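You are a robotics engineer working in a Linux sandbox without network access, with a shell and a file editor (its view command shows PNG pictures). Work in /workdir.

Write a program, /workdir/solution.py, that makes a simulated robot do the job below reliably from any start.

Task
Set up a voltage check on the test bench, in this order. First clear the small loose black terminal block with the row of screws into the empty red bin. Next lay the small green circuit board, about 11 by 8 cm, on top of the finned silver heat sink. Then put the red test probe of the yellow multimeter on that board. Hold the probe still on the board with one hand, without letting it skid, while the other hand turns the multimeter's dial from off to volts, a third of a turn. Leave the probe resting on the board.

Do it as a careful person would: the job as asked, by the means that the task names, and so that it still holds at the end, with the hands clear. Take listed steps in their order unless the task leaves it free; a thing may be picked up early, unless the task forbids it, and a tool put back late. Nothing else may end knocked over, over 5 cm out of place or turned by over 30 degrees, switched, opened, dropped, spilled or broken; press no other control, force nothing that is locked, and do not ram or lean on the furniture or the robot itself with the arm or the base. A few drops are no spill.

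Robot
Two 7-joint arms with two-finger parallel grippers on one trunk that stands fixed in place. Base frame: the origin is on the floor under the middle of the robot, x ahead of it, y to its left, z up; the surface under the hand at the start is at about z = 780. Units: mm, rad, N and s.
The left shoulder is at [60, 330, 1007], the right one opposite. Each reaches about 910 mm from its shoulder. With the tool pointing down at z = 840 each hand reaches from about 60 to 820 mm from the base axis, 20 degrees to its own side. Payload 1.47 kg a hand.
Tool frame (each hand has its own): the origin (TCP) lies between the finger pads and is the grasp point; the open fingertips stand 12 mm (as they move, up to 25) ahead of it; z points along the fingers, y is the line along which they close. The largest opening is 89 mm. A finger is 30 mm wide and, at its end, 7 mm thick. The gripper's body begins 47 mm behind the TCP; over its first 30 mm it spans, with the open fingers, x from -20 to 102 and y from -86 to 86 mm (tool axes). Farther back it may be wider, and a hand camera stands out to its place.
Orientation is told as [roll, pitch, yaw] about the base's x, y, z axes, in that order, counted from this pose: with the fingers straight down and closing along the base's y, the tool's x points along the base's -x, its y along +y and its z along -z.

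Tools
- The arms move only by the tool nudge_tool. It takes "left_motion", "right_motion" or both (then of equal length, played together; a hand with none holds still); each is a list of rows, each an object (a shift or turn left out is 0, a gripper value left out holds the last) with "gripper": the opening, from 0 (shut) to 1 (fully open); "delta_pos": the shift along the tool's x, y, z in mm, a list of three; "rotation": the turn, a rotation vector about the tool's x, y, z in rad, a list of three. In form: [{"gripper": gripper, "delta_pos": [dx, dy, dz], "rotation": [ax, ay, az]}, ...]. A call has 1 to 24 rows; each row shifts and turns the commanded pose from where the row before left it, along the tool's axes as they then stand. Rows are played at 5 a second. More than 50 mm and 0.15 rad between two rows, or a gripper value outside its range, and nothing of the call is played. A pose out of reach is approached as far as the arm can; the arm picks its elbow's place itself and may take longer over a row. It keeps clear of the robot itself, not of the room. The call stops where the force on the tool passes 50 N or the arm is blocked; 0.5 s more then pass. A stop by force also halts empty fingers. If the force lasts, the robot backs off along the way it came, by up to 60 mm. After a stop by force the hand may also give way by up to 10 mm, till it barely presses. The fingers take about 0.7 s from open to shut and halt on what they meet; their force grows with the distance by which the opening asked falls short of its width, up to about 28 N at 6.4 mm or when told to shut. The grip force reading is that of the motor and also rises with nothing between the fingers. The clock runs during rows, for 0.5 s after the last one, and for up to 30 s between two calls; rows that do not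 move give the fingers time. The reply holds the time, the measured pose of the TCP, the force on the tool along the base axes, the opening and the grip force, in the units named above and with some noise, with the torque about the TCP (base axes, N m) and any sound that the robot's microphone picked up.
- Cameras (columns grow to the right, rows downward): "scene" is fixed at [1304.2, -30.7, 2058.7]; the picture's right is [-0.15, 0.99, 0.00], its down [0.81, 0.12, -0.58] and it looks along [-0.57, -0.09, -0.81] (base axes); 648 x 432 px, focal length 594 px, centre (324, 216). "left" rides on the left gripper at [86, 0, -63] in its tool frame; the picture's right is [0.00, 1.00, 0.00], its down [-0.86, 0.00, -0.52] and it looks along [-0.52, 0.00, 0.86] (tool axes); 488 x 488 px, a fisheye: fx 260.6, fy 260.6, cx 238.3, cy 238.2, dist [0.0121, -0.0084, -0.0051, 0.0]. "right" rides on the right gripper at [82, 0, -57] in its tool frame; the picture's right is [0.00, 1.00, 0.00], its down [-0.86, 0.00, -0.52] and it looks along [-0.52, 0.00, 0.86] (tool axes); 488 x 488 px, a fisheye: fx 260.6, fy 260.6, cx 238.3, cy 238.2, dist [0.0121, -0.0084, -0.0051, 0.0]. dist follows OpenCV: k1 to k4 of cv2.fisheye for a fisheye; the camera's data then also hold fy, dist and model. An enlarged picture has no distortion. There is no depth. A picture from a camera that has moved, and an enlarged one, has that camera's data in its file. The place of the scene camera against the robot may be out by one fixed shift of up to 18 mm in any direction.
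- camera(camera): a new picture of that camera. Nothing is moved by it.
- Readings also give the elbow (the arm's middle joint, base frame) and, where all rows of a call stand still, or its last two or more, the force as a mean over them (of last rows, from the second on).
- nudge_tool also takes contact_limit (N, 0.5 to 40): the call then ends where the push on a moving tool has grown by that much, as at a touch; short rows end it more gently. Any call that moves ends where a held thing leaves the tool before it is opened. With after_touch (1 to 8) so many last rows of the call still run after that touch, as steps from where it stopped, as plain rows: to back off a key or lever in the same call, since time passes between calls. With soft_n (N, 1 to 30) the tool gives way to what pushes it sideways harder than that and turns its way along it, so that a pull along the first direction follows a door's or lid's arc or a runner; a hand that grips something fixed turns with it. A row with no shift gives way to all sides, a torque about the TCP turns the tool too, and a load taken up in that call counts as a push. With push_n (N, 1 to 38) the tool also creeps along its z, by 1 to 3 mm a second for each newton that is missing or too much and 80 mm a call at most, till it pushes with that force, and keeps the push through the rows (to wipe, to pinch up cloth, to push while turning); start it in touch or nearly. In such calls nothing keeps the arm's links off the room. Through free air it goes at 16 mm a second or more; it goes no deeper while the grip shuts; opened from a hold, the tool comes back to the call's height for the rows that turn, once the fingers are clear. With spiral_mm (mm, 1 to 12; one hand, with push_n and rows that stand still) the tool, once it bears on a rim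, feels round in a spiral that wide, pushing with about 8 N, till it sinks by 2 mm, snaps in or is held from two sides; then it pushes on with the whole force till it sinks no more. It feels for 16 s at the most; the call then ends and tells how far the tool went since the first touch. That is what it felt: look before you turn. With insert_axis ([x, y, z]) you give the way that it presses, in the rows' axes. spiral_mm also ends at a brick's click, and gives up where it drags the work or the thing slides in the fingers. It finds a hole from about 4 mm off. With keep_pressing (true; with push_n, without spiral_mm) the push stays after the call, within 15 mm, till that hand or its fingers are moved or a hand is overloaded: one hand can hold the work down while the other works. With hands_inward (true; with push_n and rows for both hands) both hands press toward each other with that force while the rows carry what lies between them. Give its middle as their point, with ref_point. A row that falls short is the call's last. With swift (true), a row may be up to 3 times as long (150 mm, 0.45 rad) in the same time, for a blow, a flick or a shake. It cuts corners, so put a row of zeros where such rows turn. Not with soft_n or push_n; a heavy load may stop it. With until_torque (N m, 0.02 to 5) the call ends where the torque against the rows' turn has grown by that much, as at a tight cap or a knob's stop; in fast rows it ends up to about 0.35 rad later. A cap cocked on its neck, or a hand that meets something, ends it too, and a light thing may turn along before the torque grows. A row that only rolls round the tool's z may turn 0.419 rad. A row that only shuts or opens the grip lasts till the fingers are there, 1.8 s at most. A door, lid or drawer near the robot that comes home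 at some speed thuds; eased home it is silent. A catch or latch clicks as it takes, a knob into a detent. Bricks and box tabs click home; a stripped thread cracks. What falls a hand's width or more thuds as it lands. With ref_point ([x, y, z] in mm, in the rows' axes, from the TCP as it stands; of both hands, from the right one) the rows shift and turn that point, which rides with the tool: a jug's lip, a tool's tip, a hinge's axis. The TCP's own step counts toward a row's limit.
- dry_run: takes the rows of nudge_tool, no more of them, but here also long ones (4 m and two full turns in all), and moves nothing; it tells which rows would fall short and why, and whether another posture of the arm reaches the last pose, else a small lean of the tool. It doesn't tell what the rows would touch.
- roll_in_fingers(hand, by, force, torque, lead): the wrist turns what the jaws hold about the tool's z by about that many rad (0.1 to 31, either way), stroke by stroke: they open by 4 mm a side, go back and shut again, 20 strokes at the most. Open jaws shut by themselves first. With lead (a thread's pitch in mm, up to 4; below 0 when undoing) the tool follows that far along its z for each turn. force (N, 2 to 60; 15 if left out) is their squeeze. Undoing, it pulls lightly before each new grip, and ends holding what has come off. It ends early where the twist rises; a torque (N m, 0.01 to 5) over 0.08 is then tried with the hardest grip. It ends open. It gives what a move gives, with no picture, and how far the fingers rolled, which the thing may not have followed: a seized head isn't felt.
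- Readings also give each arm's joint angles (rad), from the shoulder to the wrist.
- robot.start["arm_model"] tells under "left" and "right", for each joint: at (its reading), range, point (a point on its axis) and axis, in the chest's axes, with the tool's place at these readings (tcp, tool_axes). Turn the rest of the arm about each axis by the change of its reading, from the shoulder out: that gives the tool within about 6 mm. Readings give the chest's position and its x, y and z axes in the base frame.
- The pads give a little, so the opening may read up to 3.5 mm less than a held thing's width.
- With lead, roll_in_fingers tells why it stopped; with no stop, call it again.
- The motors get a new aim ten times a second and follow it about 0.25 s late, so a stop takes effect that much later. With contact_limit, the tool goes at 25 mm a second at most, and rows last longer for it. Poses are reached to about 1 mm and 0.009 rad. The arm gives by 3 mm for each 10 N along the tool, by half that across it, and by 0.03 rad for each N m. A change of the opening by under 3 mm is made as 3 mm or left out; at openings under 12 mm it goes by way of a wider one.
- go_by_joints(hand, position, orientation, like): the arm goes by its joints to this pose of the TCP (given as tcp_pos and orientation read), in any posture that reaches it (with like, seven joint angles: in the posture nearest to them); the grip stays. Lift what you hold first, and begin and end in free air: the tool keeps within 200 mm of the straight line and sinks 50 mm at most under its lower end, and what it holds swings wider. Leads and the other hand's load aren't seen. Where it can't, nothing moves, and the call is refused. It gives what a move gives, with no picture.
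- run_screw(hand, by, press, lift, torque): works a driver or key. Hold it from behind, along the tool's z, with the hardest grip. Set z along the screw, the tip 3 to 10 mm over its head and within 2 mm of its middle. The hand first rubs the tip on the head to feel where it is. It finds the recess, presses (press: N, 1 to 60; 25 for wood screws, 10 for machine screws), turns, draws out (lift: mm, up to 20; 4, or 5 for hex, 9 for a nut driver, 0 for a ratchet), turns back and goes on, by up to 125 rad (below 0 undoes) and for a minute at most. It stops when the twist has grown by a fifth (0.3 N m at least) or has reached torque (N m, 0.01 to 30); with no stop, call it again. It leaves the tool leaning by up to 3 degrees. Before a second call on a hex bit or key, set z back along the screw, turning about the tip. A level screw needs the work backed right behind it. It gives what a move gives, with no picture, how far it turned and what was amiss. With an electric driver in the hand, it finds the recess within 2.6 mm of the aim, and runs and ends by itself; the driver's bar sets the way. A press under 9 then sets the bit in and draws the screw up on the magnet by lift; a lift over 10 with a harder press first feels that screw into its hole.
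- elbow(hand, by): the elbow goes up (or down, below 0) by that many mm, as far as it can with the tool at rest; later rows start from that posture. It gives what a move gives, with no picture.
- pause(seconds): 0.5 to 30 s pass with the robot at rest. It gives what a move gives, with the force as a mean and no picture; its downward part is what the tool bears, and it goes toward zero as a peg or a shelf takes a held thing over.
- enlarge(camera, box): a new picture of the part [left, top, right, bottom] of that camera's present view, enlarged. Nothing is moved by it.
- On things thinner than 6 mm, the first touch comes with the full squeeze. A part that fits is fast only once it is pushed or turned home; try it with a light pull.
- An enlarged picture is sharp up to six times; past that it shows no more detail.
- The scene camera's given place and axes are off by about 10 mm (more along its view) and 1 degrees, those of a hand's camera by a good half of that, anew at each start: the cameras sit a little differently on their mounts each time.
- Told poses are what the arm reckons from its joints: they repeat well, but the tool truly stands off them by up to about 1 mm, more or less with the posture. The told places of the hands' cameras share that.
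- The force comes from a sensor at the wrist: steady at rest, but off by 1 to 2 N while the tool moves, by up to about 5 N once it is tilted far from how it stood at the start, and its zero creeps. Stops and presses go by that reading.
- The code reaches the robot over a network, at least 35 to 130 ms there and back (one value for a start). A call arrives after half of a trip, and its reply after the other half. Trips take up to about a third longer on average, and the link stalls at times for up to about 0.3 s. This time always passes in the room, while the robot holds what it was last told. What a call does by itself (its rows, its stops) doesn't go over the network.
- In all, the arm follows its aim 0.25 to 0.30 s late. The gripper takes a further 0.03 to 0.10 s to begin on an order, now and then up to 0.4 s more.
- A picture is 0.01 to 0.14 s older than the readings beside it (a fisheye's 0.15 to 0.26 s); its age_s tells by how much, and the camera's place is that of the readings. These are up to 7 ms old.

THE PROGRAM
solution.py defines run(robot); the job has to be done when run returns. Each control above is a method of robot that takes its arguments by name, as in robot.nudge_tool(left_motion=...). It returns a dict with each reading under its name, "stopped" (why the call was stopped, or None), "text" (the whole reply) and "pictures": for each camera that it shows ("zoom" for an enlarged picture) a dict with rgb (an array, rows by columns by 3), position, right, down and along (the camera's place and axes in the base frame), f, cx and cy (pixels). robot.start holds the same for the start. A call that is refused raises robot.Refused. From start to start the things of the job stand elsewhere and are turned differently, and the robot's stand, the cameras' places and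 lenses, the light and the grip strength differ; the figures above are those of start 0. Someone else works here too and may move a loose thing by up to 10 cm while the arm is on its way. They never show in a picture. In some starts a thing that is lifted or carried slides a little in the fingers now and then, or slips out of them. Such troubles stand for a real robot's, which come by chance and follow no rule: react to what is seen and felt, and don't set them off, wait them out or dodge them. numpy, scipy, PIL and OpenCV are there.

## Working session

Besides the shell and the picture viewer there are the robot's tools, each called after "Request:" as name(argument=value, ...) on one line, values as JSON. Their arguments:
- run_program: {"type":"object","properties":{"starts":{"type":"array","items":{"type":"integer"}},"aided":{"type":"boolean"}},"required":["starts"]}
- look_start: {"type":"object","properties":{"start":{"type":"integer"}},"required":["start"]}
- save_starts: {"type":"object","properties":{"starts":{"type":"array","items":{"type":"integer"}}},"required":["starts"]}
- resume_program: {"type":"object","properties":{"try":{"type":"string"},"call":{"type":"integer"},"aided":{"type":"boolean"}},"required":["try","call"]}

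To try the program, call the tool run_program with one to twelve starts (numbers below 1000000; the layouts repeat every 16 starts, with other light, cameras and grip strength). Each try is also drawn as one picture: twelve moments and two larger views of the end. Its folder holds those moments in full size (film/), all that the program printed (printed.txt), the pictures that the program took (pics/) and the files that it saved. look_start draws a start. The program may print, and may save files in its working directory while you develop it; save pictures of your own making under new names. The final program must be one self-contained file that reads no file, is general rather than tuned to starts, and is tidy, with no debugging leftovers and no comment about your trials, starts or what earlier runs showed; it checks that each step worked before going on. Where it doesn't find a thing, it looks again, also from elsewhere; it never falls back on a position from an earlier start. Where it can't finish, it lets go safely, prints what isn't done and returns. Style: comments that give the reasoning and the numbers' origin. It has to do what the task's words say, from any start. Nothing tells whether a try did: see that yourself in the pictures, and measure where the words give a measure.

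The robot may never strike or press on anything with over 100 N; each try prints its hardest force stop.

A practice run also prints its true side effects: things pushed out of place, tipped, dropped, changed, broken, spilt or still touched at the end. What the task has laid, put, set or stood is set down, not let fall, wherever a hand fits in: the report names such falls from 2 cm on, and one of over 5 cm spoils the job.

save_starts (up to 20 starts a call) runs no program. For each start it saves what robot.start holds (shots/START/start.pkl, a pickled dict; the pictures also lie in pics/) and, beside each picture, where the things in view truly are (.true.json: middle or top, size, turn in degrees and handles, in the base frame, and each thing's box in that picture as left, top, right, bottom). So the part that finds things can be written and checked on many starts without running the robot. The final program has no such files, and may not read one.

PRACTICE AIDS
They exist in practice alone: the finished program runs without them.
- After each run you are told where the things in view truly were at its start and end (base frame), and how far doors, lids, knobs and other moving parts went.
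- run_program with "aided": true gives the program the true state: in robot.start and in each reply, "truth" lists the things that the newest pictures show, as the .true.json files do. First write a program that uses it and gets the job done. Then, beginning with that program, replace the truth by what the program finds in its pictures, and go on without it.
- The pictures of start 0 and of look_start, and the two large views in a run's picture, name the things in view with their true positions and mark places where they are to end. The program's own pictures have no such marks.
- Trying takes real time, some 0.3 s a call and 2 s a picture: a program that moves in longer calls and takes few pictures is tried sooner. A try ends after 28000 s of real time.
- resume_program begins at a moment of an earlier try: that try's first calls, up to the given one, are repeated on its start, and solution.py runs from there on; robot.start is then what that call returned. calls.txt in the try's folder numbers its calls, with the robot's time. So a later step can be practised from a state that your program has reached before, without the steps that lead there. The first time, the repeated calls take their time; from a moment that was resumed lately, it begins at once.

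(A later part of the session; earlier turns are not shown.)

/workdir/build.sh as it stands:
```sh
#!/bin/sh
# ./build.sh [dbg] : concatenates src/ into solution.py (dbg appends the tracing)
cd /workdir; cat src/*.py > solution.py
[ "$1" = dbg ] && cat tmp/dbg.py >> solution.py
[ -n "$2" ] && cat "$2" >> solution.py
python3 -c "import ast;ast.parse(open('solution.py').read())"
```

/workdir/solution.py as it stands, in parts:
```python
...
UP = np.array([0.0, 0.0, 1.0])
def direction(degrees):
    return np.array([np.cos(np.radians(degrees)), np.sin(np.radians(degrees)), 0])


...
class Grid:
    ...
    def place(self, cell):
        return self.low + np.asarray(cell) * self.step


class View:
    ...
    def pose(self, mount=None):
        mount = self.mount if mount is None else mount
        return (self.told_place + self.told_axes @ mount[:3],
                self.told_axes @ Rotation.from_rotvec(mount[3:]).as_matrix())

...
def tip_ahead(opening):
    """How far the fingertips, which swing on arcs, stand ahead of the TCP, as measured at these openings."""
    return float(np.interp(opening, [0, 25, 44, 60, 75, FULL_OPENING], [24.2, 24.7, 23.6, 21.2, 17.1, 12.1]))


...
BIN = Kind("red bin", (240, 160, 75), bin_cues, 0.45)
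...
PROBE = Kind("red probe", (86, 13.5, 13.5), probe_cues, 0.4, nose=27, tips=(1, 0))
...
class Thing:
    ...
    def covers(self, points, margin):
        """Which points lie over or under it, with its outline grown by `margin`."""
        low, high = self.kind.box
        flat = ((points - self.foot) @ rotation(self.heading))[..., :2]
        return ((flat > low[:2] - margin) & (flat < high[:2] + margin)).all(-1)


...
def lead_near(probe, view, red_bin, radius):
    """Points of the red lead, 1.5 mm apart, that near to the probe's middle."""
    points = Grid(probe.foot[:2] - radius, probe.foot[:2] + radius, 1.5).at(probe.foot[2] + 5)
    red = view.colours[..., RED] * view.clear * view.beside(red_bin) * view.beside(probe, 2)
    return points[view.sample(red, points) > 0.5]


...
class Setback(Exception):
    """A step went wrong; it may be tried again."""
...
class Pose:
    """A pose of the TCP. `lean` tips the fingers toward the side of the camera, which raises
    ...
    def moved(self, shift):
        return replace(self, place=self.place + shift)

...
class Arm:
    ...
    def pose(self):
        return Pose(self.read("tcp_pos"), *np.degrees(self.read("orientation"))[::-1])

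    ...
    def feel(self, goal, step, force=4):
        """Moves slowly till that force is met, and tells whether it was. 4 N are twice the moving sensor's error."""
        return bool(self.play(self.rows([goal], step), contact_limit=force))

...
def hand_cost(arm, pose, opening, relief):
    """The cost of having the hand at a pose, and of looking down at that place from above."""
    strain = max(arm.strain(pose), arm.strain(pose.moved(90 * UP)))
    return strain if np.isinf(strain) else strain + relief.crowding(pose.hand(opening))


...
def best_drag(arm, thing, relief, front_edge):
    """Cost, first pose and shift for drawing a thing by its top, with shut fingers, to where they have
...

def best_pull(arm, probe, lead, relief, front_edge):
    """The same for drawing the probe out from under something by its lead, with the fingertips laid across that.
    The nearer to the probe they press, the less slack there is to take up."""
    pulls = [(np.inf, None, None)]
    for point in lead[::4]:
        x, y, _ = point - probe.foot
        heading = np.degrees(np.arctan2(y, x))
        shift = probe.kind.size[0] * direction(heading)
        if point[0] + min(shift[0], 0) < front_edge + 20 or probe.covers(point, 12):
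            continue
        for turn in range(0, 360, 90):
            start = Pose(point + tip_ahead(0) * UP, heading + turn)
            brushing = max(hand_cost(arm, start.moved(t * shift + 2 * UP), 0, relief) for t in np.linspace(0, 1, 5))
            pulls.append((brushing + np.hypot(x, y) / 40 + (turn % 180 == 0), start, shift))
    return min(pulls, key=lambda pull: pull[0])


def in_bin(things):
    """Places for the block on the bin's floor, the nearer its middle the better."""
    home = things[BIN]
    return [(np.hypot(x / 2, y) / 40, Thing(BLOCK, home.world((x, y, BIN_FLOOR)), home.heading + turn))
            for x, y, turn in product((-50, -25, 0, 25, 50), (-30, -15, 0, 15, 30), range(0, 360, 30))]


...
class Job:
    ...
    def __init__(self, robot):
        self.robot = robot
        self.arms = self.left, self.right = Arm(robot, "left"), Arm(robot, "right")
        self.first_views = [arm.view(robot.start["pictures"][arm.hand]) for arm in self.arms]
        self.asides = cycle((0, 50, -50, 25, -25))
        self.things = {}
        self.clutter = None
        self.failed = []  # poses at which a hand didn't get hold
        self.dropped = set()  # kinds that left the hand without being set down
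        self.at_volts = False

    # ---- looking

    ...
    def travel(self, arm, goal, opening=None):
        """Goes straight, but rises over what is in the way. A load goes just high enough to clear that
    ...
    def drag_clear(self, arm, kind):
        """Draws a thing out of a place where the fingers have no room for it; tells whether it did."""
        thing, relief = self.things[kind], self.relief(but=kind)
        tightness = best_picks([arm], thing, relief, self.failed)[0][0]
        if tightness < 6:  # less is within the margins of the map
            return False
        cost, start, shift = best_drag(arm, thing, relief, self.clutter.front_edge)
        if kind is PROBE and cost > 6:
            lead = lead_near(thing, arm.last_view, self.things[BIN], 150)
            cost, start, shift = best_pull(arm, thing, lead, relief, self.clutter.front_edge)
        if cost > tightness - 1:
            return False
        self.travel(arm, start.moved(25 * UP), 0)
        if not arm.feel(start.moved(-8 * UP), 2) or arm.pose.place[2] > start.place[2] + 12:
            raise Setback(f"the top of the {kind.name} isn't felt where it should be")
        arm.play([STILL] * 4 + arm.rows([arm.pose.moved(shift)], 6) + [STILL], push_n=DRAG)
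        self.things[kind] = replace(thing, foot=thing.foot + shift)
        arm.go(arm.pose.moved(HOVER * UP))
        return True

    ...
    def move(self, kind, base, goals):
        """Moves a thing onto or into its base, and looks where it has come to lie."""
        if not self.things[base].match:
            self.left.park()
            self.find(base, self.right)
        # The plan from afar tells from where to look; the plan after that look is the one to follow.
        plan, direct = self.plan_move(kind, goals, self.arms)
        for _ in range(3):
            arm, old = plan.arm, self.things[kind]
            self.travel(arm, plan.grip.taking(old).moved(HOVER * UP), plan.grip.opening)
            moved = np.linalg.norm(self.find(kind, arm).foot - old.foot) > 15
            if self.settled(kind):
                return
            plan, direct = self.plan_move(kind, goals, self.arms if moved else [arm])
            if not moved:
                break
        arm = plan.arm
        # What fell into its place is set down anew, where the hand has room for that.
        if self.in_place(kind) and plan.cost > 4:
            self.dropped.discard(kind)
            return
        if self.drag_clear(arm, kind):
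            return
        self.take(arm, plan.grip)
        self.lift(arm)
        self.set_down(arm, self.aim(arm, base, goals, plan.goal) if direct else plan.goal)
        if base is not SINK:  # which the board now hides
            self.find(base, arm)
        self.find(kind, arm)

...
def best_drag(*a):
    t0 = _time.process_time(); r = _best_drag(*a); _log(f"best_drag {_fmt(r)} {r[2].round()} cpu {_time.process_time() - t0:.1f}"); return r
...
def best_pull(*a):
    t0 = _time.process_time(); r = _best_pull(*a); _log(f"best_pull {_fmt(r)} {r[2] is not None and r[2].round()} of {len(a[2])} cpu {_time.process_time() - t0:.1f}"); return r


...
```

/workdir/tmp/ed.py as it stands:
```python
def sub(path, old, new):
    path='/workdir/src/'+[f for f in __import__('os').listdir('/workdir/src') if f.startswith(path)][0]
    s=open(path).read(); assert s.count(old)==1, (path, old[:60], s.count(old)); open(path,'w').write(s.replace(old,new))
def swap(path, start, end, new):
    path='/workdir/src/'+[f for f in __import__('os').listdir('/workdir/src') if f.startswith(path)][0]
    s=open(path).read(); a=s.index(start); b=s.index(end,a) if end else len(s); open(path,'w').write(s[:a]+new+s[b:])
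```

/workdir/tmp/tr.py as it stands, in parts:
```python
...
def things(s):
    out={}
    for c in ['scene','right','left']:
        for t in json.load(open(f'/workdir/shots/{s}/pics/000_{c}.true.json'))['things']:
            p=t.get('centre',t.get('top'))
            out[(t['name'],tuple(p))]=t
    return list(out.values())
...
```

```bash
cd /workdir; for s in 360 364 355 363; do echo == $s; grep -v picture runs/037_start$s/log.txt | sed -n '/get_bearings/,/lift/p' | cut -c1-170; done
```

```text
== 360
  40.2 #21 get_bearings [] -> None block(771,-219,780,4 m0.40 s1.00) board(620,-208,780,0 m0.67 s1.00) probe(638,162,780,-86 m0.49 s1.00) bin(535,-516,780,-172 m0.79 s1.0
  59.8 #24 plan_move [probe . [left right]] -> [P(17.3 left G(t180 l-10 s43 k-15 o44) probe(467,-80,780,-53 m0.00 s0.00)) False] 
  64.2 #26 find [probe left] -> probe(638,163,780,94 m0.82 s1.00) TRUE [635, 176, 787] 94
  64.2 #28 plan_move [probe . [left]] -> [P(18.4 left G(t0 l-10 s34 k-30 o55) probe(627,0,780,7 m0.00 s0.00)) False] 
  64.2 #28 TIGHT 17.8
  64.2 #28 best_pull [2.7 (647,108,809.2,-171,0) .] [ 14. -85.   0.] of 154 cpu 0.2
  77.3 #30 feel [(647,108,801.2,-171,0) 2] -> True left at (648,107,811.0,-171,0) o0.0 F[ 0.5 -0.1  1.3] j3=-0.1
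  84.7 #33 drag_clear [left probe] -> True 
  90.5 #35 plan_move [probe . [left right]] -> [P(2.6 right G(t180 l24 s24 k0 o36) probe(615,-203,800,-47 m0.00 s0.00)) True] 
  95.3 #37 find [probe right] -> probe(649,89,780,88 m0.84 s1.00) TRUE [650, 101, 787] 88
  95.3 #38 plan_move [probe . [right]] -> [P(3.3 right G(t180 l24 s34 k0 o36) probe(615,-203,800,-47 m0.00 s0.00)) True] 
  95.3 #38 drag_clear [right probe] -> False 
  99.5 #40 confirm [probe right] -> True probe(649,89,780,88 m0.86 s1.00)
 103.6 #42 feel [(648,55,811.8,-92,24) 4] -> False right at (648,55,811.9,-92,24) o36.0 F[ 0.1  1.  -0.4] j3=0.1
 105.3 #43 set_fingers [0] -> None right at (648,55,812.4,-92,24) o13.3 F[0.3 0.8 0.1] j3=0.1
 105.3 #44 bare_share 0.00
 106.8 #45 lift [right] -> None 
== 364
  55.2 #24 get_bearings [] -> None block(693,-427,780,129 m0.54 s1.00) board(618,-258,780,-0 m0.56 s1.00) probe(492,32,780,12 m0.65 s1.00) bin(499,-581,780,-59 m0.68 s1.0
  64.7 #26 plan_move [probe . [left right]] -> [P(2.9 right G(t180 l0 s48 k0 o36) probe(614,-253,800,-47 m0.00 s0.00)) True] 
  69.3 #28 find [probe right] -> probe(489,31,780,12 m0.63 s1.00) TRUE [506, 32, 788] 12
  69.3 #29 plan_move [probe . [right]] -> [P(2.8 right G(t180 l0 s43 k0 o36) probe(614,-253,800,-47 m0.00 s0.00)) True] 
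  69.3 #29 TIGHT 2.4
  69.3 #29 best_pull [inf None None] False of 152 cpu 0.0
  69.3 #29 drag_clear [right probe] -> False 
  73.5 #31 confirm [probe right] -> True probe(489,30,780,12 m0.50 s1.00)
  77.3 #33 feel [(447,21,807.8,-168,-0) 4] -> False right at (448,20,808.6,-168,-0) o36.0 F[ 0.  -0.3  0. ] j3=0.4
  78.7 #34 set_fingers [0] -> None right at (448,21,809.1,-168,-0) o13.2 F[-0.7  0.4  1.4] j3=0.4
  78.7 #35 bare_share 0.00
  84.4 #37 feel [(408,-49,816.3,-168,-0) 5] -> False right at (408,-49,816.7,-168,-0) o13.2 F[-0.3 -0.3  0. ] j3=0.4
  84.4 #37 lift [right] -> None 
== 355
  38.6 #21 get_bearings [] -> None block(779,-364,780,169 m0.52 s1.00) board(639,-217,780,-2 m0.65 s1.00) probe(673,126,780,20 m0.73 s1.00) bin(544,-498,780,-20 m0.86 s1.
  38.6 #22 plan_move [probe . [left right]] -> [P(2.8 right G(t180 l17 s0 k0 o36) probe(634,-212,800,-46 m0.00 s0.00)) True] 
  56.3 #24 find [probe right] -> probe(672,125,780,20 m0.86 s1.00) TRUE [686, 130, 787] 20
  56.3 #25 plan_move [probe . [right]] -> [P(3.8 right G(t180 l17 s12 k0 o36) probe(634,-212,800,-46 m0.00 s0.00)) True] 
  56.3 #25 TIGHT 3.3
  56.3 #25 best_pull [31.1 (612,98,809.2,-66,0) .] [-78. -35.   0.] of 72 cpu 0.1
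  56.3 #25 drag_clear [right probe] -> False 
  60.3 #27 confirm [probe right] -> True probe(672,125,780,20 m0.84 s1.00)
  64.1 #29 feel [(663,122,811.2,-160,17) 4] -> False right at (663,121,810.0,-160,17) o36.0 F[0.  0.1 0.4] j3=-0.1
  65.7 #30 set_fingers [0] -> None right at (662,121,810.6,-160,17) o13.3 F[0.5 0.2 0.5] j3=-0.1
  65.7 #31 bare_share 0.00
  68.7 #33 feel [(682,121,819.1,-160,17) 5] -> False right at (682,121,818.0,-160,17) o13.3 F[-0.2 -0.1 -0.1] j3=-0.1
  68.7 #33 lift [right] -> None 
== 363
  41.4 #21 get_bearings [] -> None block(821,-320,780,66 m0.47 s1.00) board(641,-294,780,-60 m0.58 s1.00) probe(483,68,780,-45 m0.78 s1.00) bin(636,-532,780,139 m0.93 s1.
  41.4 #22 plan_move [probe . [left right]] -> [P(2.3 right G(t0 l-10 s-43 k0 o36) probe(637,-288,800,-56 m0.00 s0.00)) True] 
  61.0 #24 find [probe right] -> probe(484,67,780,-45 m0.80 s1.00) TRUE [493, 58, 787] -44
  61.0 #25 plan_move [probe . [right]] -> [P(2.8 right G(t180 l24 s34 k0 o36) probe(637,-288,800,-56 m0.00 s0.00)) True] 
  61.0 #25 TIGHT 2.6
  61.0 #25 best_pull [inf None None] False of 131 cpu 0.0
  61.0 #25 drag_clear [right probe] -> False 
  70.5 #28 confirm [probe right] -> True probe(483,69,780,-44 m0.85 s1.00)
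  74.5 #30 feel [(459,92,811.8,136,24) 4] -> False right at (458,92,812.7,135,24) o35.5 F[ 0.3  0.1 -0.1] j3=-0.3
  76.2 #31 set_fingers [0] -> None right at (458,92,812.8,135,24) o12.8 F[0.7 0.6 0.8] j3=-0.3
  76.2 #32 bare_share 0.00
  77.7 #33 lift [right] -> None 
```

```bash
cd /workdir/tmp && python3 - <<'EOF'
from ed import *
swap('g','def best_pull(','def in_bin(','''def best_pull(arm, probe, lead, relief, front_edge):
    """The same for drawing the probe by its lead, where its top can't be reached. The fingertips press best
    across the lead, and the nearer to the probe they do so, the less slack there is to take up."""
    pulls = [(np.inf, None, None)]
    for point, turn in product(lead[::4], range(0, 360, 90)):
        x, y, _ = point - probe.foot
        heading = np.degrees(np.arctan2(y, x))
        start, shift = Pose(point + tip_ahead(0) * UP, heading + turn), PROBE.size[0] * direction(heading)
        brushing = max(hand_cost(arm, start.moved(t * shift + 2 * UP), 0, relief) for t in np.linspace(0, 1, 5))
        if brushing < 6 and point[0] + min(shift[0], 0) > front_edge + 20 and not probe.covers(point, 12):
            pulls.append((brushing + np.hypot(x, y) / 40 + (turn % 180 == 0), start, shift))
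    return min(pulls, key=lambda pull: pull[0])


''')
sub('h','''        cost, start, shift = best_drag(arm, thing, relief, self.clutter.front_edge)
        if kind is PROBE and cost > 6:
            lead = lead_near(thing, arm.last_view, self.things[BIN], 150)
            cost, start, shift = best_pull(arm, thing, lead, relief, self.clutter.front_edge)
        if cost > tightness - 1:
''','''        ways = [best_drag(arm, thing, relief, self.clutter.front_edge)]
        if kind is PROBE:
            lead = lead_near(thing, arm.last_view, self.things[BIN], 150)
            ways.append(best_pull(arm, thing, lead, relief, self.clutter.front_edge))
        cost, start, shift = min(ways, key=lambda way: way[0])
        if cost > tightness - 1:
''')
sub('h','''        if self.drag_clear(arm, kind):
            return
''','''        if self.drags < 2 and self.drag_clear(arm, kind):  # where two drags haven't helped, the grip is tried anyway
            return
        self.drags = 0
''')
sub('h','''        self.travel(arm, start.moved(25 * UP), 0)
        if not arm.feel(start.moved(-8 * UP), 2) or arm.pose.place[2] > start.place[2] + 12:
            raise Setback(f"the top of the {kind.name} isn't felt where it should be")
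''','''        self.drags += 1
        self.travel(arm, start.moved(25 * UP), 0)
        if not arm.feel(start.moved(-8 * UP), 2) or arm.pose.place[2] > start.place[2] + 12:
            raise Setback(f"the {kind.name} isn't felt at the height it should be")
''')
sub('h','''        self.at_volts = False

''','''        self.drags = 0  # since the last try at a grip
        self.at_volts = False

''')
EOF
cd .. && awk 'length>120 {print FILENAME": "FNR}' src/*.py; ./build.sh && python3 -c "import solution" && python3 -m pyflakes solution.py 2>&1 | head; rm -rf src_v7; cp -r src src_v7; wc solution.py; tail -5 solution.py
```

```text
python3.13: No module named pyflakes
 1762 11318 89171 solution.py
            job.recover(arm)
            arm.park()
        except (Setback, robot.Refused) as reason:
            print(f"The {arm.hand} hand isn't home: {reason}")
    print("Not done: " + "; ".join(name for name, _ in job.to_do()) if job.to_do() else "Done.")
```

Request:
run_program(starts=[400,401,402,403,404,405,406,407,408,409,410,411])

```text
start 400: the program ran to its end; ended at 284 s after 141 calls; force stops 0; side effects: none; picture: runs/038_start400/film.png
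truly, at the start (base frame, mm): terminal block middle [778.0, -232.0, 792.0], turned 146.0 degrees; red reject bin top [507.0, -589.0, 784.0], turned 97.0 degrees; control board middle [620.0, -260.0, 790.0], turned 0.0 degrees; heat sink middle [504.0, -211.0, 798.0], turned -2.0 degrees; test probe middle [408.0, -184.0, 787.0], turned 103.0 degrees; multimeter dial middle [463.0, 221.0, 833.0], turned to 0.0 degrees (shut 0.0, open 240.0); parts bin middle [507.0, -589.0, 817.0], turned 97.0 degrees; load bank handwheel middle [540.0, 83.0, 828.0], turned to 0.0 degrees (shut 0.0, open 180.0); test probe middle [514.0, -76.0, 787.0], turned -85.0 degrees; scope probe middle [618.0, -155.0, 787.0], turned -82.0 degrees; multimeter middle [478.0, 224.0, 800.0], turned -78.0 degrees
truly, at the end (base frame, mm): terminal block middle [510.0, -588.0, 796.0], turned 97.0 degrees; red reject bin top [507.0, -589.0, 784.0], turned 97.0 degrees; control board middle [506.0, -214.0, 826.0], turned 89.0 degrees; heat sink middle [504.0, -211.0, 798.0], turned -2.0 degrees; test probe middle [524.0, -218.0, 843.0], turned -48.0 degrees; multimeter dial middle [465.0, 221.0, 833.0], turned to 118.4 degrees (shut 0.0, open 240.0); parts bin middle [507.0, -589.0, 817.0], turned 97.0 degrees; multimeter middle [480.0, 224.0, 800.0], turned -79.0 degrees; load bank handwheel middle [540.0, 83.0, 828.0], turned to 0.0 degrees (shut 0.0, open 180.0); bit case middle [680.0, 505.0, 794.0], turned -85.0 degrees; probe lead middle [366.0, 118.0, 694.0]
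truly, parts that move: multimeter dial turns from 0 (shut) to 240 (open) degrees: 0 at the start, 0 to 118.5 on the way, 118.4 at the end; load bank handwheel turns from 0 (shut) to 180 (open) degrees: 0 at the start, 0 to 0 on the way, 0 at the end; bench breaker lever turns from 0 (shut) to 60 (open) degrees: 60 at the start, 60 to 60 on the way, 60 at the end; circuit breaker lever turns from 0 (shut) to 50 (open) degrees: -0 at the start, -0 to -0 on the way, -0 at the end
Setback: something slipped from the right hand
Done.

start 401: the program ran to its end; ended at 211 s after 116 calls; force stops 0; side effects: none; picture: runs/038_start401/film.png
truly, at the start (base frame, mm): terminal block middle [846.0, -384.0, 792.0], turned 166.0 degrees; red reject bin top [552.0, -609.0, 784.0], turned -22.0 degrees; control board middle [670.0, -260.0, 790.0], turned 0.0 degrees; heat sink middle [475.0, -200.0, 798.0], turned -34.0 degrees; test probe middle [477.0, 15.0, 787.0], turned 86.0 degrees; multimeter dial middle [513.0, 220.0, 833.0], turned to 0.0 degrees (shut 0.0, open 240.0); load bank handwheel middle [590.0, 83.0, 828.0], turned to 0.0 degrees (shut 0.0, open 180.0); test probe middle [564.0, -76.0, 787.0], turned -85.0 degrees; multimeter middle [528.0, 224.0, 800.0], turned -78.0 degrees; probe lead middle [417.0, 118.0, 693.0]; bench breaker lever middle [700.0, 246.0, 877.0], turned to 60.0 degrees (shut 0.0, open 60.0); scope probe middle [668.0, -156.0, 787.0], turned -82.0 degrees; probe lead middle [400.0, 72.0, 628.0]
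truly, at the end (base frame, mm): terminal block middle [555.0, -612.0, 796.0], turned 158.0 degrees; red reject bin top [552.0, -609.0, 784.0], turned -22.0 degrees; control board middle [474.0, -203.0, 826.0], turned 56.0 degrees; heat sink middle [475.0, -200.0, 798.0], turned -34.0 degrees; test probe middle [480.0, -211.0, 843.0], turned -67.0 degrees; multimeter dial middle [514.0, 220.0, 833.0], turned to 119.7 degrees (shut 0.0, open 240.0); multimeter middle [528.0, 223.0, 800.0], turned -78.0 degrees; parts bin middle [552.0, -609.0, 817.0], turned -22.0 degrees; bench breaker lever middle [700.0, 246.0, 877.0], turned to 60.0 degrees (shut 0.0, open 60.0); load bank handwheel middle [590.0, 83.0, 828.0], turned to 0.0 degrees (shut 0.0, open 180.0); bit case middle [730.0, 505.0, 794.0], turned -85.0 degrees; probe lead middle [417.0, 118.0, 693.0]
truly, parts that move: multimeter dial turns from 0 (shut) to 240 (open) degrees: 0 at the start, 0 to 119.8 on the way, 119.7 at the end; load bank handwheel turns from 0 (shut) to 180 (open) degrees: 0 at the start, 0 to 0 on the way, 0 at the end; bench breaker lever turns from 0 (shut) to 60 (open) degrees: 60 at the start, 60 to 60 on the way, 60 at the end
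Done.

start 402: the program ran to its end; ended at 215 s after 114 calls; force stops 0; side effects: none; picture: runs/038_start402/film.png
truly, at the start (base frame, mm): terminal block middle [782.0, -147.0, 792.0], turned 169.0 degrees; red reject bin top [529.0, -381.0, 784.0], turned 90.0 degrees; control board middle [670.0, -160.0, 790.0], turned 0.0 degrees; heat sink middle [550.0, -97.0, 798.0], turned 0.0 degrees; test probe middle [451.0, -150.0, 787.0], turned -123.0 degrees; multimeter dial middle [513.0, 320.0, 833.0], turned to 0.0 degrees (shut 0.0, open 240.0); load bank handwheel middle [590.0, 183.0, 828.0], turned to 0.0 degrees (shut 0.0, open 180.0); test probe middle [564.0, 24.0, 787.0], turned -85.0 degrees; multimeter middle [528.0, 324.0, 800.0], turned -78.0 degrees; parts bin middle [529.0, -381.0, 817.0], turned 90.0 degrees; probe lead middle [417.0, 219.0, 693.0]
truly, at the end (base frame, mm): terminal block middle [530.0, -385.0, 796.0], turned 89.0 degrees; red reject bin top [529.0, -381.0, 784.0], turned 90.0 degrees; control board middle [549.0, -96.0, 826.0], turned -90.0 degrees; heat sink middle [550.0, -97.0, 798.0], turned 0.0 degrees; test probe middle [552.0, -97.0, 843.0], turned -56.0 degrees; multimeter dial middle [511.0, 319.0, 833.0], turned to 119.3 degrees (shut 0.0, open 240.0); multimeter middle [526.0, 322.0, 800.0], turned -78.0 degrees; parts bin middle [529.0, -381.0, 817.0], turned 90.0 degrees; load bank handwheel middle [590.0, 183.0, 828.0], turned to 0.0 degrees (shut 0.0, open 180.0); probe lead middle [417.0, 218.0, 692.0]; test probe middle [564.0, 24.0, 787.0], turned -85.0 degrees
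truly, parts that move: multimeter dial turns from 0 (shut) to 240 (open) degrees: 0 at the start, 0 to 119.6 on the way, 119.3 at the end; load bank handwheel turns from 0 (shut) to 180 (open) degrees: 0 at the start, 0 to 0 on the way, 0 at the end; bench breaker lever turns from 0 (shut) to 60 (open) degrees: 60 at the start, 60 to 60 on the way, 60 at the end; meter box power switch turns from 0 (shut) to 60 (open) degrees: 60 at the start, 60 to 60 on the way, 60 at the end; meter box range dial turns from 0 (shut) to 240 (open) degrees: 0 at the start, 0 to 0 on the way, 0 at the end
Done.

start 403: the program ran to its end; ended at 224 s after 118 calls; force stops 0; side effects: none; picture: runs/038_start403/film.png
truly, at the start (base frame, mm): terminal block middle [779.0, -365.0, 792.0], turned -11.0 degrees; red reject bin top [545.0, -496.0, 784.0], turned 70.0 degrees; control board middle [640.0, -217.0, 790.0], turned -2.0 degrees; heat sink middle [459.0, -196.0, 798.0], turned -105.0 degrees; test probe middle [686.0, 130.0, 787.0], turned 20.0 degrees; multimeter dial middle [463.0, 270.0, 833.0], turned to 0.0 degrees (shut 0.0, open 240.0); load bank handwheel middle [540.0, 133.0, 828.0], turned to 0.0 degrees (shut 0.0, open 180.0); test probe middle [514.0, -26.0, 787.0], turned -85.0 degrees; multimeter middle [478.0, 274.0, 800.0], turned -78.0 degrees; parts bin middle [545.0, -496.0, 817.0], turned 70.0 degrees; bench breaker lever middle [650.0, 296.0, 877.0], turned to 60.0 degrees (shut 0.0, open 60.0)
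truly, at the end (base frame, mm): terminal block middle [549.0, -494.0, 796.0], turned 70.0 degrees; red reject bin top [545.0, -496.0, 784.0], turned 70.0 degrees; control board middle [460.0, -196.0, 826.0], turned -15.0 degrees; heat sink middle [459.0, -196.0, 798.0], turned -105.0 degrees; test probe middle [463.0, -204.0, 843.0], turned -59.0 degrees; multimeter dial middle [463.0, 269.0, 833.0], turned to 118.4 degrees (shut 0.0, open 240.0); bench breaker lever middle [650.0, 296.0, 877.0], turned to 60.0 degrees (shut 0.0, open 60.0); parts bin middle [545.0, -496.0, 817.0], turned 70.0 degrees; multimeter middle [478.0, 272.0, 800.0], turned -79.0 degrees; load bank handwheel middle [540.0, 133.0, 828.0], turned to 0.0 degrees (shut 0.0, open 180.0); bit case middle [680.0, 555.0, 794.0], turned -85.0 degrees; probe lead middle [368.0, 168.0, 693.0]
truly, parts that move: multimeter dial turns from 0 (shut) to 240 (open) degrees: 0 at the start, 0 to 118.5 on the way, 118.4 at the end; load bank handwheel turns from 0 (shut) to 180 (open) degrees: 0 at the start, 0 to 0 on the way, 0 at the end; bench breaker lever turns from 0 (shut) to 60 (open) degrees: 60 at the start, 60 to 60 on the way, 60 at the end; meter box range dial turns from 0 (shut) to 240 (open) degrees: 0 at the start, 0 to 0 on the way, 0 at the end; meter box power switch turns from 0 (shut) to 60 (open) degrees: 60 at the start, 60 to 60 on the way, 60 at the end
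Done.

start 404: the program ran to its end; ended at 214 s after 116 calls; force stops 0; side effects: none; picture: runs/038_start404/film.png
truly, at the start (base frame, mm): terminal block middle [782.0, -315.0, 792.0], turned -104.0 degrees; red reject bin top [538.0, -530.0, 784.0], turned 86.0 degrees; control board middle [620.0, -260.0, 790.0], turned 0.0 degrees; heat sink middle [440.0, -221.0, 798.0], turned 42.0 degrees; test probe middle [425.0, -81.0, 787.0], turned -76.0 degrees; multimeter dial middle [463.0, 220.0, 833.0], turned to 0.0 degrees (shut 0.0, open 240.0); load bank handwheel middle [540.0, 83.0, 828.0], turned to 0.0 degrees (shut 0.0, open 180.0); bench breaker lever middle [650.0, 246.0, 877.0], turned to 60.0 degrees (shut 0.0, open 60.0); multimeter middle [478.0, 224.0, 800.0], turned -78.0 degrees; test probe middle [514.0, -76.0, 787.0], turned -85.0 degrees; scope lead middle [803.0, -12.0, 919.0]; scope probe middle [618.0, -156.0, 787.0], turned -82.0 degrees; meter box range dial middle [894.0, 128.0, 1101.0], turned to 0.0 degrees (shut 0.0, open 240.0); meter box power switch middle [894.0, -12.0, 1100.0], turned to 60.0 degrees (shut 0.0, open 60.0)
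truly, at the end (base frame, mm): terminal block middle [539.0, -535.0, 796.0], turned 176.0 degrees; red reject bin top [538.0, -530.0, 784.0], turned 86.0 degrees; control board middle [440.0, -220.0, 826.0], turned -48.0 degrees; heat sink middle [440.0, -221.0, 798.0], turned 42.0 degrees; test probe middle [444.0, -226.0, 843.0], turned -66.0 degrees; multimeter dial middle [463.0, 220.0, 833.0], turned to 118.6 degrees (shut 0.0, open 240.0); parts bin middle [538.0, -530.0, 817.0], turned 86.0 degrees; multimeter middle [477.0, 222.0, 800.0], turned -79.0 degrees; load bank handwheel middle [540.0, 83.0, 828.0], turned to 0.0 degrees (shut 0.0, open 180.0); bit case middle [680.0, 505.0, 794.0], turned -85.0 degrees; probe lead middle [369.0, 118.0, 693.0]
truly, parts that move: multimeter dial turns from 0 (shut) to 240 (open) degrees: 0 at the start, 0 to 118.8 on the way, 118.6 at the end; load bank handwheel turns from 0 (shut) to 180 (open) degrees: 0 at the start, 0 to 0 on the way, 0 at the end; bench breaker lever turns from 0 (shut) to 60 (open) degrees: 60 at the start, 60 to 60 on the way, 60 at the end; meter box range dial turns from 0 (shut) to 240 (open) degrees: 0 at the start, 0 to 0 on the way, 0 at the end; meter box power switch turns from 0 (shut) to 60 (open) degrees: 60 at the start, 60 to 60 on the way, 60 at the end
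Done.

start 405: the program ran to its end; ended at 276 s after 146 calls; force stops 0; side effects: none; picture: runs/038_start405/film.png
truly, at the start (base frame, mm): terminal block middle [725.0, -166.0, 792.0], turned 49.0 degrees; red reject bin top [454.0, -438.0, 784.0], turned 127.0 degrees; control board middle [620.0, -210.0, 790.0], turned 0.0 degrees; heat sink middle [485.0, -189.0, 798.0], turned 36.0 degrees; test probe middle [390.0, 13.0, 787.0], turned -117.0 degrees; multimeter dial middle [463.0, 270.0, 833.0], turned to 0.0 degrees (shut 0.0, open 240.0); load bank handwheel middle [540.0, 133.0, 828.0], turned to 0.0 degrees (shut 0.0, open 180.0); multimeter middle [478.0, 274.0, 800.0], turned -78.0 degrees; test probe middle [514.0, -26.0, 787.0], turned -85.0 degrees; bench breaker lever middle [650.0, 296.0, 877.0], turned to 60.0 degrees (shut 0.0, open 60.0); probe lead middle [367.0, 169.0, 693.0]
truly, at the end (base frame, mm): terminal block middle [458.0, -441.0, 796.0], turned -52.0 degrees; red reject bin top [454.0, -438.0, 784.0], turned 127.0 degrees; control board middle [485.0, -188.0, 826.0], turned -54.0 degrees; heat sink middle [485.0, -189.0, 798.0], turned 36.0 degrees; test probe middle [486.0, -192.0, 843.0], turned -62.0 degrees; multimeter dial middle [462.0, 270.0, 833.0], turned to 119.7 degrees (shut 0.0, open 240.0); parts bin middle [454.0, -438.0, 817.0], turned 127.0 degrees; multimeter middle [476.0, 273.0, 800.0], turned -79.0 degrees; load bank handwheel middle [540.0, 133.0, 828.0], turned to 0.0 degrees (shut 0.0, open 180.0); bit case middle [680.0, 555.0, 794.0], turned -85.0 degrees; probe lead middle [369.0, 167.0, 692.0]
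truly, parts that move: multimeter dial turns from 0 (shut) to 240 (open) degrees: 0 at the start, 0 to 119.9 on the way, 119.7 at the end; load bank handwheel turns from 0 (shut) to 180 (open) degrees: 0 at the start, 0 to 0 on the way, 0 at the end; bench breaker lever turns from 0 (shut) to 60 (open) degrees: 60 at the start, 60 to 60 on the way, 60 at the end; meter box power switch turns from 0 (shut) to 60 (open) degrees: 60 at the start, 60 to 60 on the way, 60 at the end; meter box range dial turns from 0 (shut) to 240 (open) degrees: 0 at the start, 0 to 0 on the way, 0 at the end
Setback: something slipped from the right hand
Setback: the terminal block isn't seen where it was
Done.

start 406: the program ran to its end; ended at 214 s after 113 calls; force stops 0; side effects: none; picture: runs/038_start406/film.png
truly, at the start (base frame, mm): terminal block middle [768.0, -433.0, 792.0], turned -123.0 degrees; red reject bin top [502.0, -472.0, 784.0], turned 133.0 degrees; control board middle [741.0, -173.0, 790.0], turned -178.0 degrees; heat sink middle [500.0, -147.0, 798.0], turned 0.0 degrees; test probe middle [394.0, -6.0, 787.0], turned -179.0 degrees; multimeter dial middle [463.0, 270.0, 833.0], turned to 0.0 degrees (shut 0.0, open 240.0); load bank handwheel middle [540.0, 133.0, 828.0], turned to 0.0 degrees (shut 0.0, open 180.0); parts bin middle [502.0, -472.0, 817.0], turned 133.0 degrees; test probe middle [514.0, -26.0, 787.0], turned -85.0 degrees; multimeter middle [478.0, 274.0, 800.0], turned -78.0 degrees
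truly, at the end (base frame, mm): terminal block middle [507.0, -476.0, 796.0], turned -138.0 degrees; red reject bin top [502.0, -472.0, 784.0], turned 133.0 degrees; control board middle [501.0, -148.0, 826.0], turned -90.0 degrees; heat sink middle [500.0, -147.0, 798.0], turned 0.0 degrees; test probe middle [502.0, -147.0, 843.0], turned -55.0 degrees; multimeter dial middle [463.0, 271.0, 833.0], turned to 118.8 degrees (shut 0.0, open 240.0); parts bin middle [502.0, -472.0, 817.0], turned 133.0 degrees; multimeter middle [477.0, 274.0, 800.0], turned -79.0 degrees; load bank handwheel middle [540.0, 133.0, 828.0], turned to 0.0 degrees (shut 0.0, open 180.0); probe lead middle [368.0, 168.0, 693.0]
truly, parts that move: multimeter dial turns from 0 (shut) to 240 (open) degrees: 0 at the start, 0 to 118.9 on the way, 118.8 at the end; load bank handwheel turns from 0 (shut) to 180 (open) degrees: 0 at the start, 0 to 0 on the way, 0 at the end; bench breaker lever turns from 0 (shut) to 60 (open) degrees: 60 at the start, 60 to 60 on the way, 60 at the end; meter box power switch turns from 0 (shut) to 60 (open) degrees: 60 at the start, 60 to 60 on the way, 60 at the end; meter box range dial turns from 0 (shut) to 240 (open) degrees: 0 at the start, 0 to 0 on the way, 0 at the end
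Done.

start 407: the program ran to its end; ended at 322 s after 167 calls; force stops 0; side effects: none; picture: runs/038_start407/film.png
truly, at the start (base frame, mm): terminal block middle [572.0, -349.0, 792.0], turned 3.0 degrees; red reject bin top [456.0, -554.0, 784.0], turned 43.0 degrees; control board middle [620.0, -260.0, 790.0], turned 0.0 degrees; heat sink middle [439.0, -221.0, 798.0], turned 159.0 degrees; test probe middle [711.0, 79.0, 787.0], turned 34.0 degrees; multimeter dial middle [463.0, 221.0, 833.0], turned to 0.0 degrees (shut 0.0, open 240.0); load bank handwheel middle [540.0, 83.0, 828.0], turned to 0.0 degrees (shut 0.0, open 180.0); multimeter middle [478.0, 224.0, 800.0], turned -78.0 degrees; bench breaker lever middle [650.0, 246.0, 877.0], turned to 60.0 degrees (shut 0.0, open 60.0); test probe middle [514.0, -76.0, 787.0], turned -85.0 degrees
truly, at the end (base frame, mm): terminal block middle [459.0, -550.0, 796.0], turned 14.0 degrees; red reject bin top [456.0, -554.0, 784.0], turned 43.0 degrees; control board middle [440.0, -220.0, 826.0], turned 69.0 degrees; heat sink middle [439.0, -221.0, 798.0], turned 159.0 degrees; test probe middle [441.0, -227.0, 843.0], turned -57.0 degrees; multimeter dial middle [464.0, 222.0, 833.0], turned to 118.5 degrees (shut 0.0, open 240.0); parts bin middle [456.0, -554.0, 817.0], turned 43.0 degrees; bench breaker lever middle [650.0, 246.0, 877.0], turned to 60.0 degrees (shut 0.0, open 60.0); multimeter middle [478.0, 225.0, 800.0], turned -79.0 degrees; load bank handwheel middle [540.0, 83.0, 828.0], turned to 0.0 degrees (shut 0.0, open 180.0); bit case middle [680.0, 505.0, 794.0], turned -85.0 degrees; probe lead middle [367.0, 118.0, 693.0]
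truly, parts that move: multimeter dial turns from 0 (shut) to 240 (open) degrees: 0 at the start, 0 to 118.6 on the way, 118.5 at the end; load bank handwheel turns from 0 (shut) to 180 (open) degrees: 0 at the start, 0 to 0 on the way, 0 at the end; bench breaker lever turns from 0 (shut) to 60 (open) degrees: 60 at the start, 60 to 60 on the way, 60 at the end; meter box range dial turns from 0 (shut) to 240 (open) degrees: 0 at the start, 0 to 0 on the way, 0 at the end; meter box power switch turns from 0 (shut) to 60 (open) degrees: 60 at the start, 60 to 60 on the way, 60 at the end
Setback: something slipped from the right hand
Setback: something slipped from the right hand
Done.

start 408: the program ran to its end; ended at 253 s after 128 calls; force stops 0; side effects: none; picture: runs/038_start408/film.png
truly, at the start (base frame, mm): terminal block middle [770.0, -223.0, 792.0], turned -177.0 degrees; red reject bin top [534.0, -514.0, 784.0], turned -82.0 degrees; control board middle [620.0, -210.0, 790.0], turned 0.0 degrees; heat sink middle [419.0, -185.0, 798.0], turned -43.0 degrees; test probe middle [635.0, 176.0, 787.0], turned 94.0 degrees; multimeter dial middle [463.0, 270.0, 833.0], turned to 0.0 degrees (shut 0.0, open 240.0); load bank handwheel middle [540.0, 133.0, 828.0], turned to 0.0 degrees (shut 0.0, open 180.0); test probe middle [514.0, -26.0, 787.0], turned -85.0 degrees; multimeter middle [478.0, 274.0, 800.0], turned -78.0 degrees; parts bin middle [534.0, -514.0, 817.0], turned -82.0 degrees; probe lead middle [400.0, 156.0, 705.0]; bench breaker lever middle [650.0, 296.0, 877.0], turned to 60.0 degrees (shut 0.0, open 60.0); probe lead middle [368.0, 169.0, 693.0]; scope probe middle [618.0, -106.0, 787.0], turned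 -82.0 degrees
truly, at the end (base frame, mm): terminal block middle [533.0, -521.0, 796.0], turned 98.0 degrees; red reject bin top [534.0, -514.0, 784.0], turned -82.0 degrees; control board middle [419.0, -187.0, 826.0], turned 47.0 degrees; heat sink middle [419.0, -185.0, 798.0], turned -43.0 degrees; test probe middle [418.0, -191.0, 843.0], turned -59.0 degrees; multimeter dial middle [460.0, 267.0, 833.0], turned to 118.0 degrees (shut 0.0, open 240.0); bench breaker lever middle [650.0, 296.0, 877.0], turned to 60.0 degrees (shut 0.0, open 60.0); parts bin middle [534.0, -514.0, 817.0], turned -82.0 degrees; multimeter middle [474.0, 270.0, 800.0], turned -79.0 degrees; load bank handwheel middle [540.0, 133.0, 828.0], turned to 0.0 degrees (shut 0.0, open 180.0); bit case middle [680.0, 555.0, 794.0], turned -85.0 degrees; probe lead middle [368.0, 166.0, 692.0]
truly, parts that move: multimeter dial turns from 0 (shut) to 240 (open) degrees: 0 at the start, 0 to 118 on the way, 118 at the end; load bank handwheel turns from 0 (shut) to 180 (open) degrees: 0 at the start, 0 to 0 on the way, 0 at the end; bench breaker lever turns from 0 (shut) to 60 (open) degrees: 60 at the start, 60 to 60 on the way, 60 at the end; meter box range dial turns from 0 (shut) to 240 (open) degrees: 0 at the start, 0 to 0 on the way, 0 at the end; meter box power switch turns from 0 (shut) to 60 (open) degrees: 60 at the start, 60 to 60 on the way, 60 at the end
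Done.

start 409: the program ran to its end; ended at 228 s after 125 calls; force stops 0; side effects: none; picture: runs/038_start409/film.png
truly, at the start (base frame, mm): terminal block middle [637.0, -252.0, 792.0], turned -39.0 degrees; red reject bin top [581.0, -441.0, 784.0], turned 5.0 degrees; control board middle [670.0, -160.0, 790.0], turned 0.0 degrees; heat sink middle [441.0, -65.0, 798.0], turned -168.0 degrees; test probe middle [457.0, 23.0, 787.0], turned -3.0 degrees; multimeter dial middle [513.0, 320.0, 833.0], turned to 0.0 degrees (shut 0.0, open 240.0); load bank handwheel middle [590.0, 183.0, 828.0], turned to 0.0 degrees (shut 0.0, open 180.0); test probe middle [564.0, 24.0, 787.0], turned -85.0 degrees; multimeter middle [528.0, 324.0, 800.0], turned -78.0 degrees; probe lead middle [417.0, 219.0, 693.0]
truly, at the end (base frame, mm): terminal block middle [586.0, -440.0, 796.0], turned 5.0 degrees; red reject bin top [581.0, -441.0, 784.0], turned 5.0 degrees; control board middle [442.0, -65.0, 826.0], turned -78.0 degrees; heat sink middle [441.0, -65.0, 798.0], turned -168.0 degrees; test probe middle [443.0, -69.0, 843.0], turned -71.0 degrees; multimeter dial middle [513.0, 321.0, 833.0], turned to 119.0 degrees (shut 0.0, open 240.0); multimeter middle [528.0, 324.0, 800.0], turned -79.0 degrees; parts bin middle [581.0, -441.0, 817.0], turned 5.0 degrees; bench breaker lever middle [700.0, 346.0, 877.0], turned to 60.0 degrees (shut 0.0, open 60.0); load bank handwheel middle [590.0, 183.0, 828.0], turned to 0.0 degrees (shut 0.0, open 180.0); probe lead middle [417.0, 218.0, 693.0]; test probe middle [564.0, 24.0, 787.0], turned -85.0 degrees
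truly, parts that move: multimeter dial turns from 0 (shut) to 240 (open) degrees: 0 at the start, 0 to 119.2 on the way, 119 at the end; load bank handwheel turns from 0 (shut) to 180 (open) degrees: 0 at the start, 0 to 0 on the way, 0 at the end; bench breaker lever turns from 0 (shut) to 60 (open) degrees: 60 at the start, 60 to 60 on the way, 60 at the end; meter box power switch turns from 0 (shut) to 60 (open) degrees: 60 at the start, 60 to 60 on the way, 60 at the end
Setback: the circuit board isn't seen where it was
Done.

start 410: the program ran to its end; ended at 334 s after 172 calls; force stops 0; side effects: none; picture: runs/038_start410/film.png
truly, at the start (base frame, mm): terminal block middle [784.0, -172.0, 792.0], turned -7.0 degrees; red reject bin top [552.0, -396.0, 784.0], turned -85.0 degrees; control board middle [620.0, -210.0, 790.0], turned 0.0 degrees; heat sink middle [499.0, -165.0, 798.0], turned -176.0 degrees; test probe middle [402.0, -184.0, 787.0], turned -49.0 degrees; multimeter dial middle [463.0, 270.0, 833.0], turned to 0.0 degrees (shut 0.0, open 240.0); load bank handwheel middle [540.0, 133.0, 828.0], turned to 0.0 degrees (shut 0.0, open 180.0); test probe middle [514.0, -26.0, 787.0], turned -85.0 degrees; multimeter middle [478.0, 274.0, 800.0], turned -78.0 degrees; bench breaker lever middle [650.0, 296.0, 877.0], turned to 60.0 degrees (shut 0.0, open 60.0)
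truly, at the end (base frame, mm): terminal block middle [557.0, -399.0, 799.0], turned -85.0 degrees; red reject bin top [556.0, -397.0, 784.0], turned -85.0 degrees; control board middle [501.0, -164.0, 826.0], turned -86.0 degrees; heat sink middle [499.0, -165.0, 798.0], turned -176.0 degrees; test probe middle [505.0, -169.0, 843.0], turned -56.0 degrees; multimeter dial middle [463.0, 269.0, 833.0], turned to 117.8 degrees (shut 0.0, open 240.0); multimeter middle [477.0, 272.0, 800.0], turned -79.0 degrees; parts bin middle [556.0, -397.0, 817.0], turned -85.0 degrees; load bank handwheel middle [540.0, 133.0, 828.0], turned to 0.0 degrees (shut 0.0, open 180.0); probe lead middle [367.0, 168.0, 693.0]
truly, parts that move: multimeter dial turns from 0 (shut) to 240 (open) degrees: 0 at the start, 0 to 118.1 on the way, 117.8 at the end; load bank handwheel turns from 0 (shut) to 180 (open) degrees: 0 at the start, 0 to 0 on the way, 0 at the end; bench breaker lever turns from 0 (shut) to 60 (open) degrees: 60 at the start, 60 to 60 on the way, 60 at the end
Setback: something slipped from the right hand
Setback: the terminal block doesn't come to rest at the height it should
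Done.

start 411: the program ran to its end; ended at 206 s after 113 calls; force stops 0; side effects: none; picture: runs/038_start411/film.png
truly, at the start (base frame, mm): terminal block middle [821.0, -322.0, 792.0], turned -115.0 degrees; red reject bin top [636.0, -532.0, 784.0], turned -132.0 degrees; control board middle [641.0, -296.0, 790.0], turned -60.0 degrees; heat sink middle [449.0, -240.0, 798.0], turned 130.0 degrees; test probe middle [493.0, 58.0, 787.0], turned -44.0 degrees; multimeter dial middle [513.0, 270.0, 833.0], turned to 0.0 degrees (shut 0.0, open 240.0); load bank handwheel middle [590.0, 133.0, 828.0], turned to 0.0 degrees (shut 0.0, open 180.0); test probe middle [564.0, -26.0, 787.0], turned -85.0 degrees; multimeter middle [528.0, 274.0, 800.0], turned -78.0 degrees; bench breaker lever middle [700.0, 296.0, 877.0], turned to 60.0 degrees (shut 0.0, open 60.0)
truly, at the end (base frame, mm): terminal block middle [638.0, -529.0, 796.0], turned -40.0 degrees; red reject bin top [636.0, -532.0, 784.0], turned -132.0 degrees; control board middle [448.0, -242.0, 826.0], turned -140.0 degrees; heat sink middle [449.0, -240.0, 798.0], turned 130.0 degrees; test probe middle [451.0, -243.0, 843.0], turned -76.0 degrees; multimeter dial middle [513.0, 269.0, 833.0], turned to 118.2 degrees (shut 0.0, open 240.0); multimeter middle [527.0, 272.0, 800.0], turned -79.0 degrees; bench breaker lever middle [700.0, 296.0, 877.0], turned to 60.0 degrees (shut 0.0, open 60.0); parts bin middle [636.0, -532.0, 817.0], turned -132.0 degrees; load bank handwheel middle [590.0, 133.0, 828.0], turned to 0.0 degrees (shut 0.0, open 180.0); probe lead middle [415.0, 167.0, 691.0]; bit case middle [730.0, 555.0, 794.0], turned -85.0 degrees
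truly, parts that move: multimeter dial turns from 0 (shut) to 240 (open) degrees: 0 at the start, 0 to 118.3 on the way, 118.2 at the end; load bank handwheel turns from 0 (shut) to 180 (open) degrees: 0 at the start, 0 to 0 on the way, 0 at the end; bench breaker lever turns from 0 (shut) to 60 (open) degrees: 60 at the start, 60 to 60 on the way, 60 at the end; meter box range dial turns from 0 (shut) to 240 (open) degrees: 0 at the start, 0 to 0 on the way, 0 at the end; meter box power switch turns from 0 (shut) to 60 (open) degrees: 60 at the start, 60 to 60 on the way, 60 at the end
Done.
```

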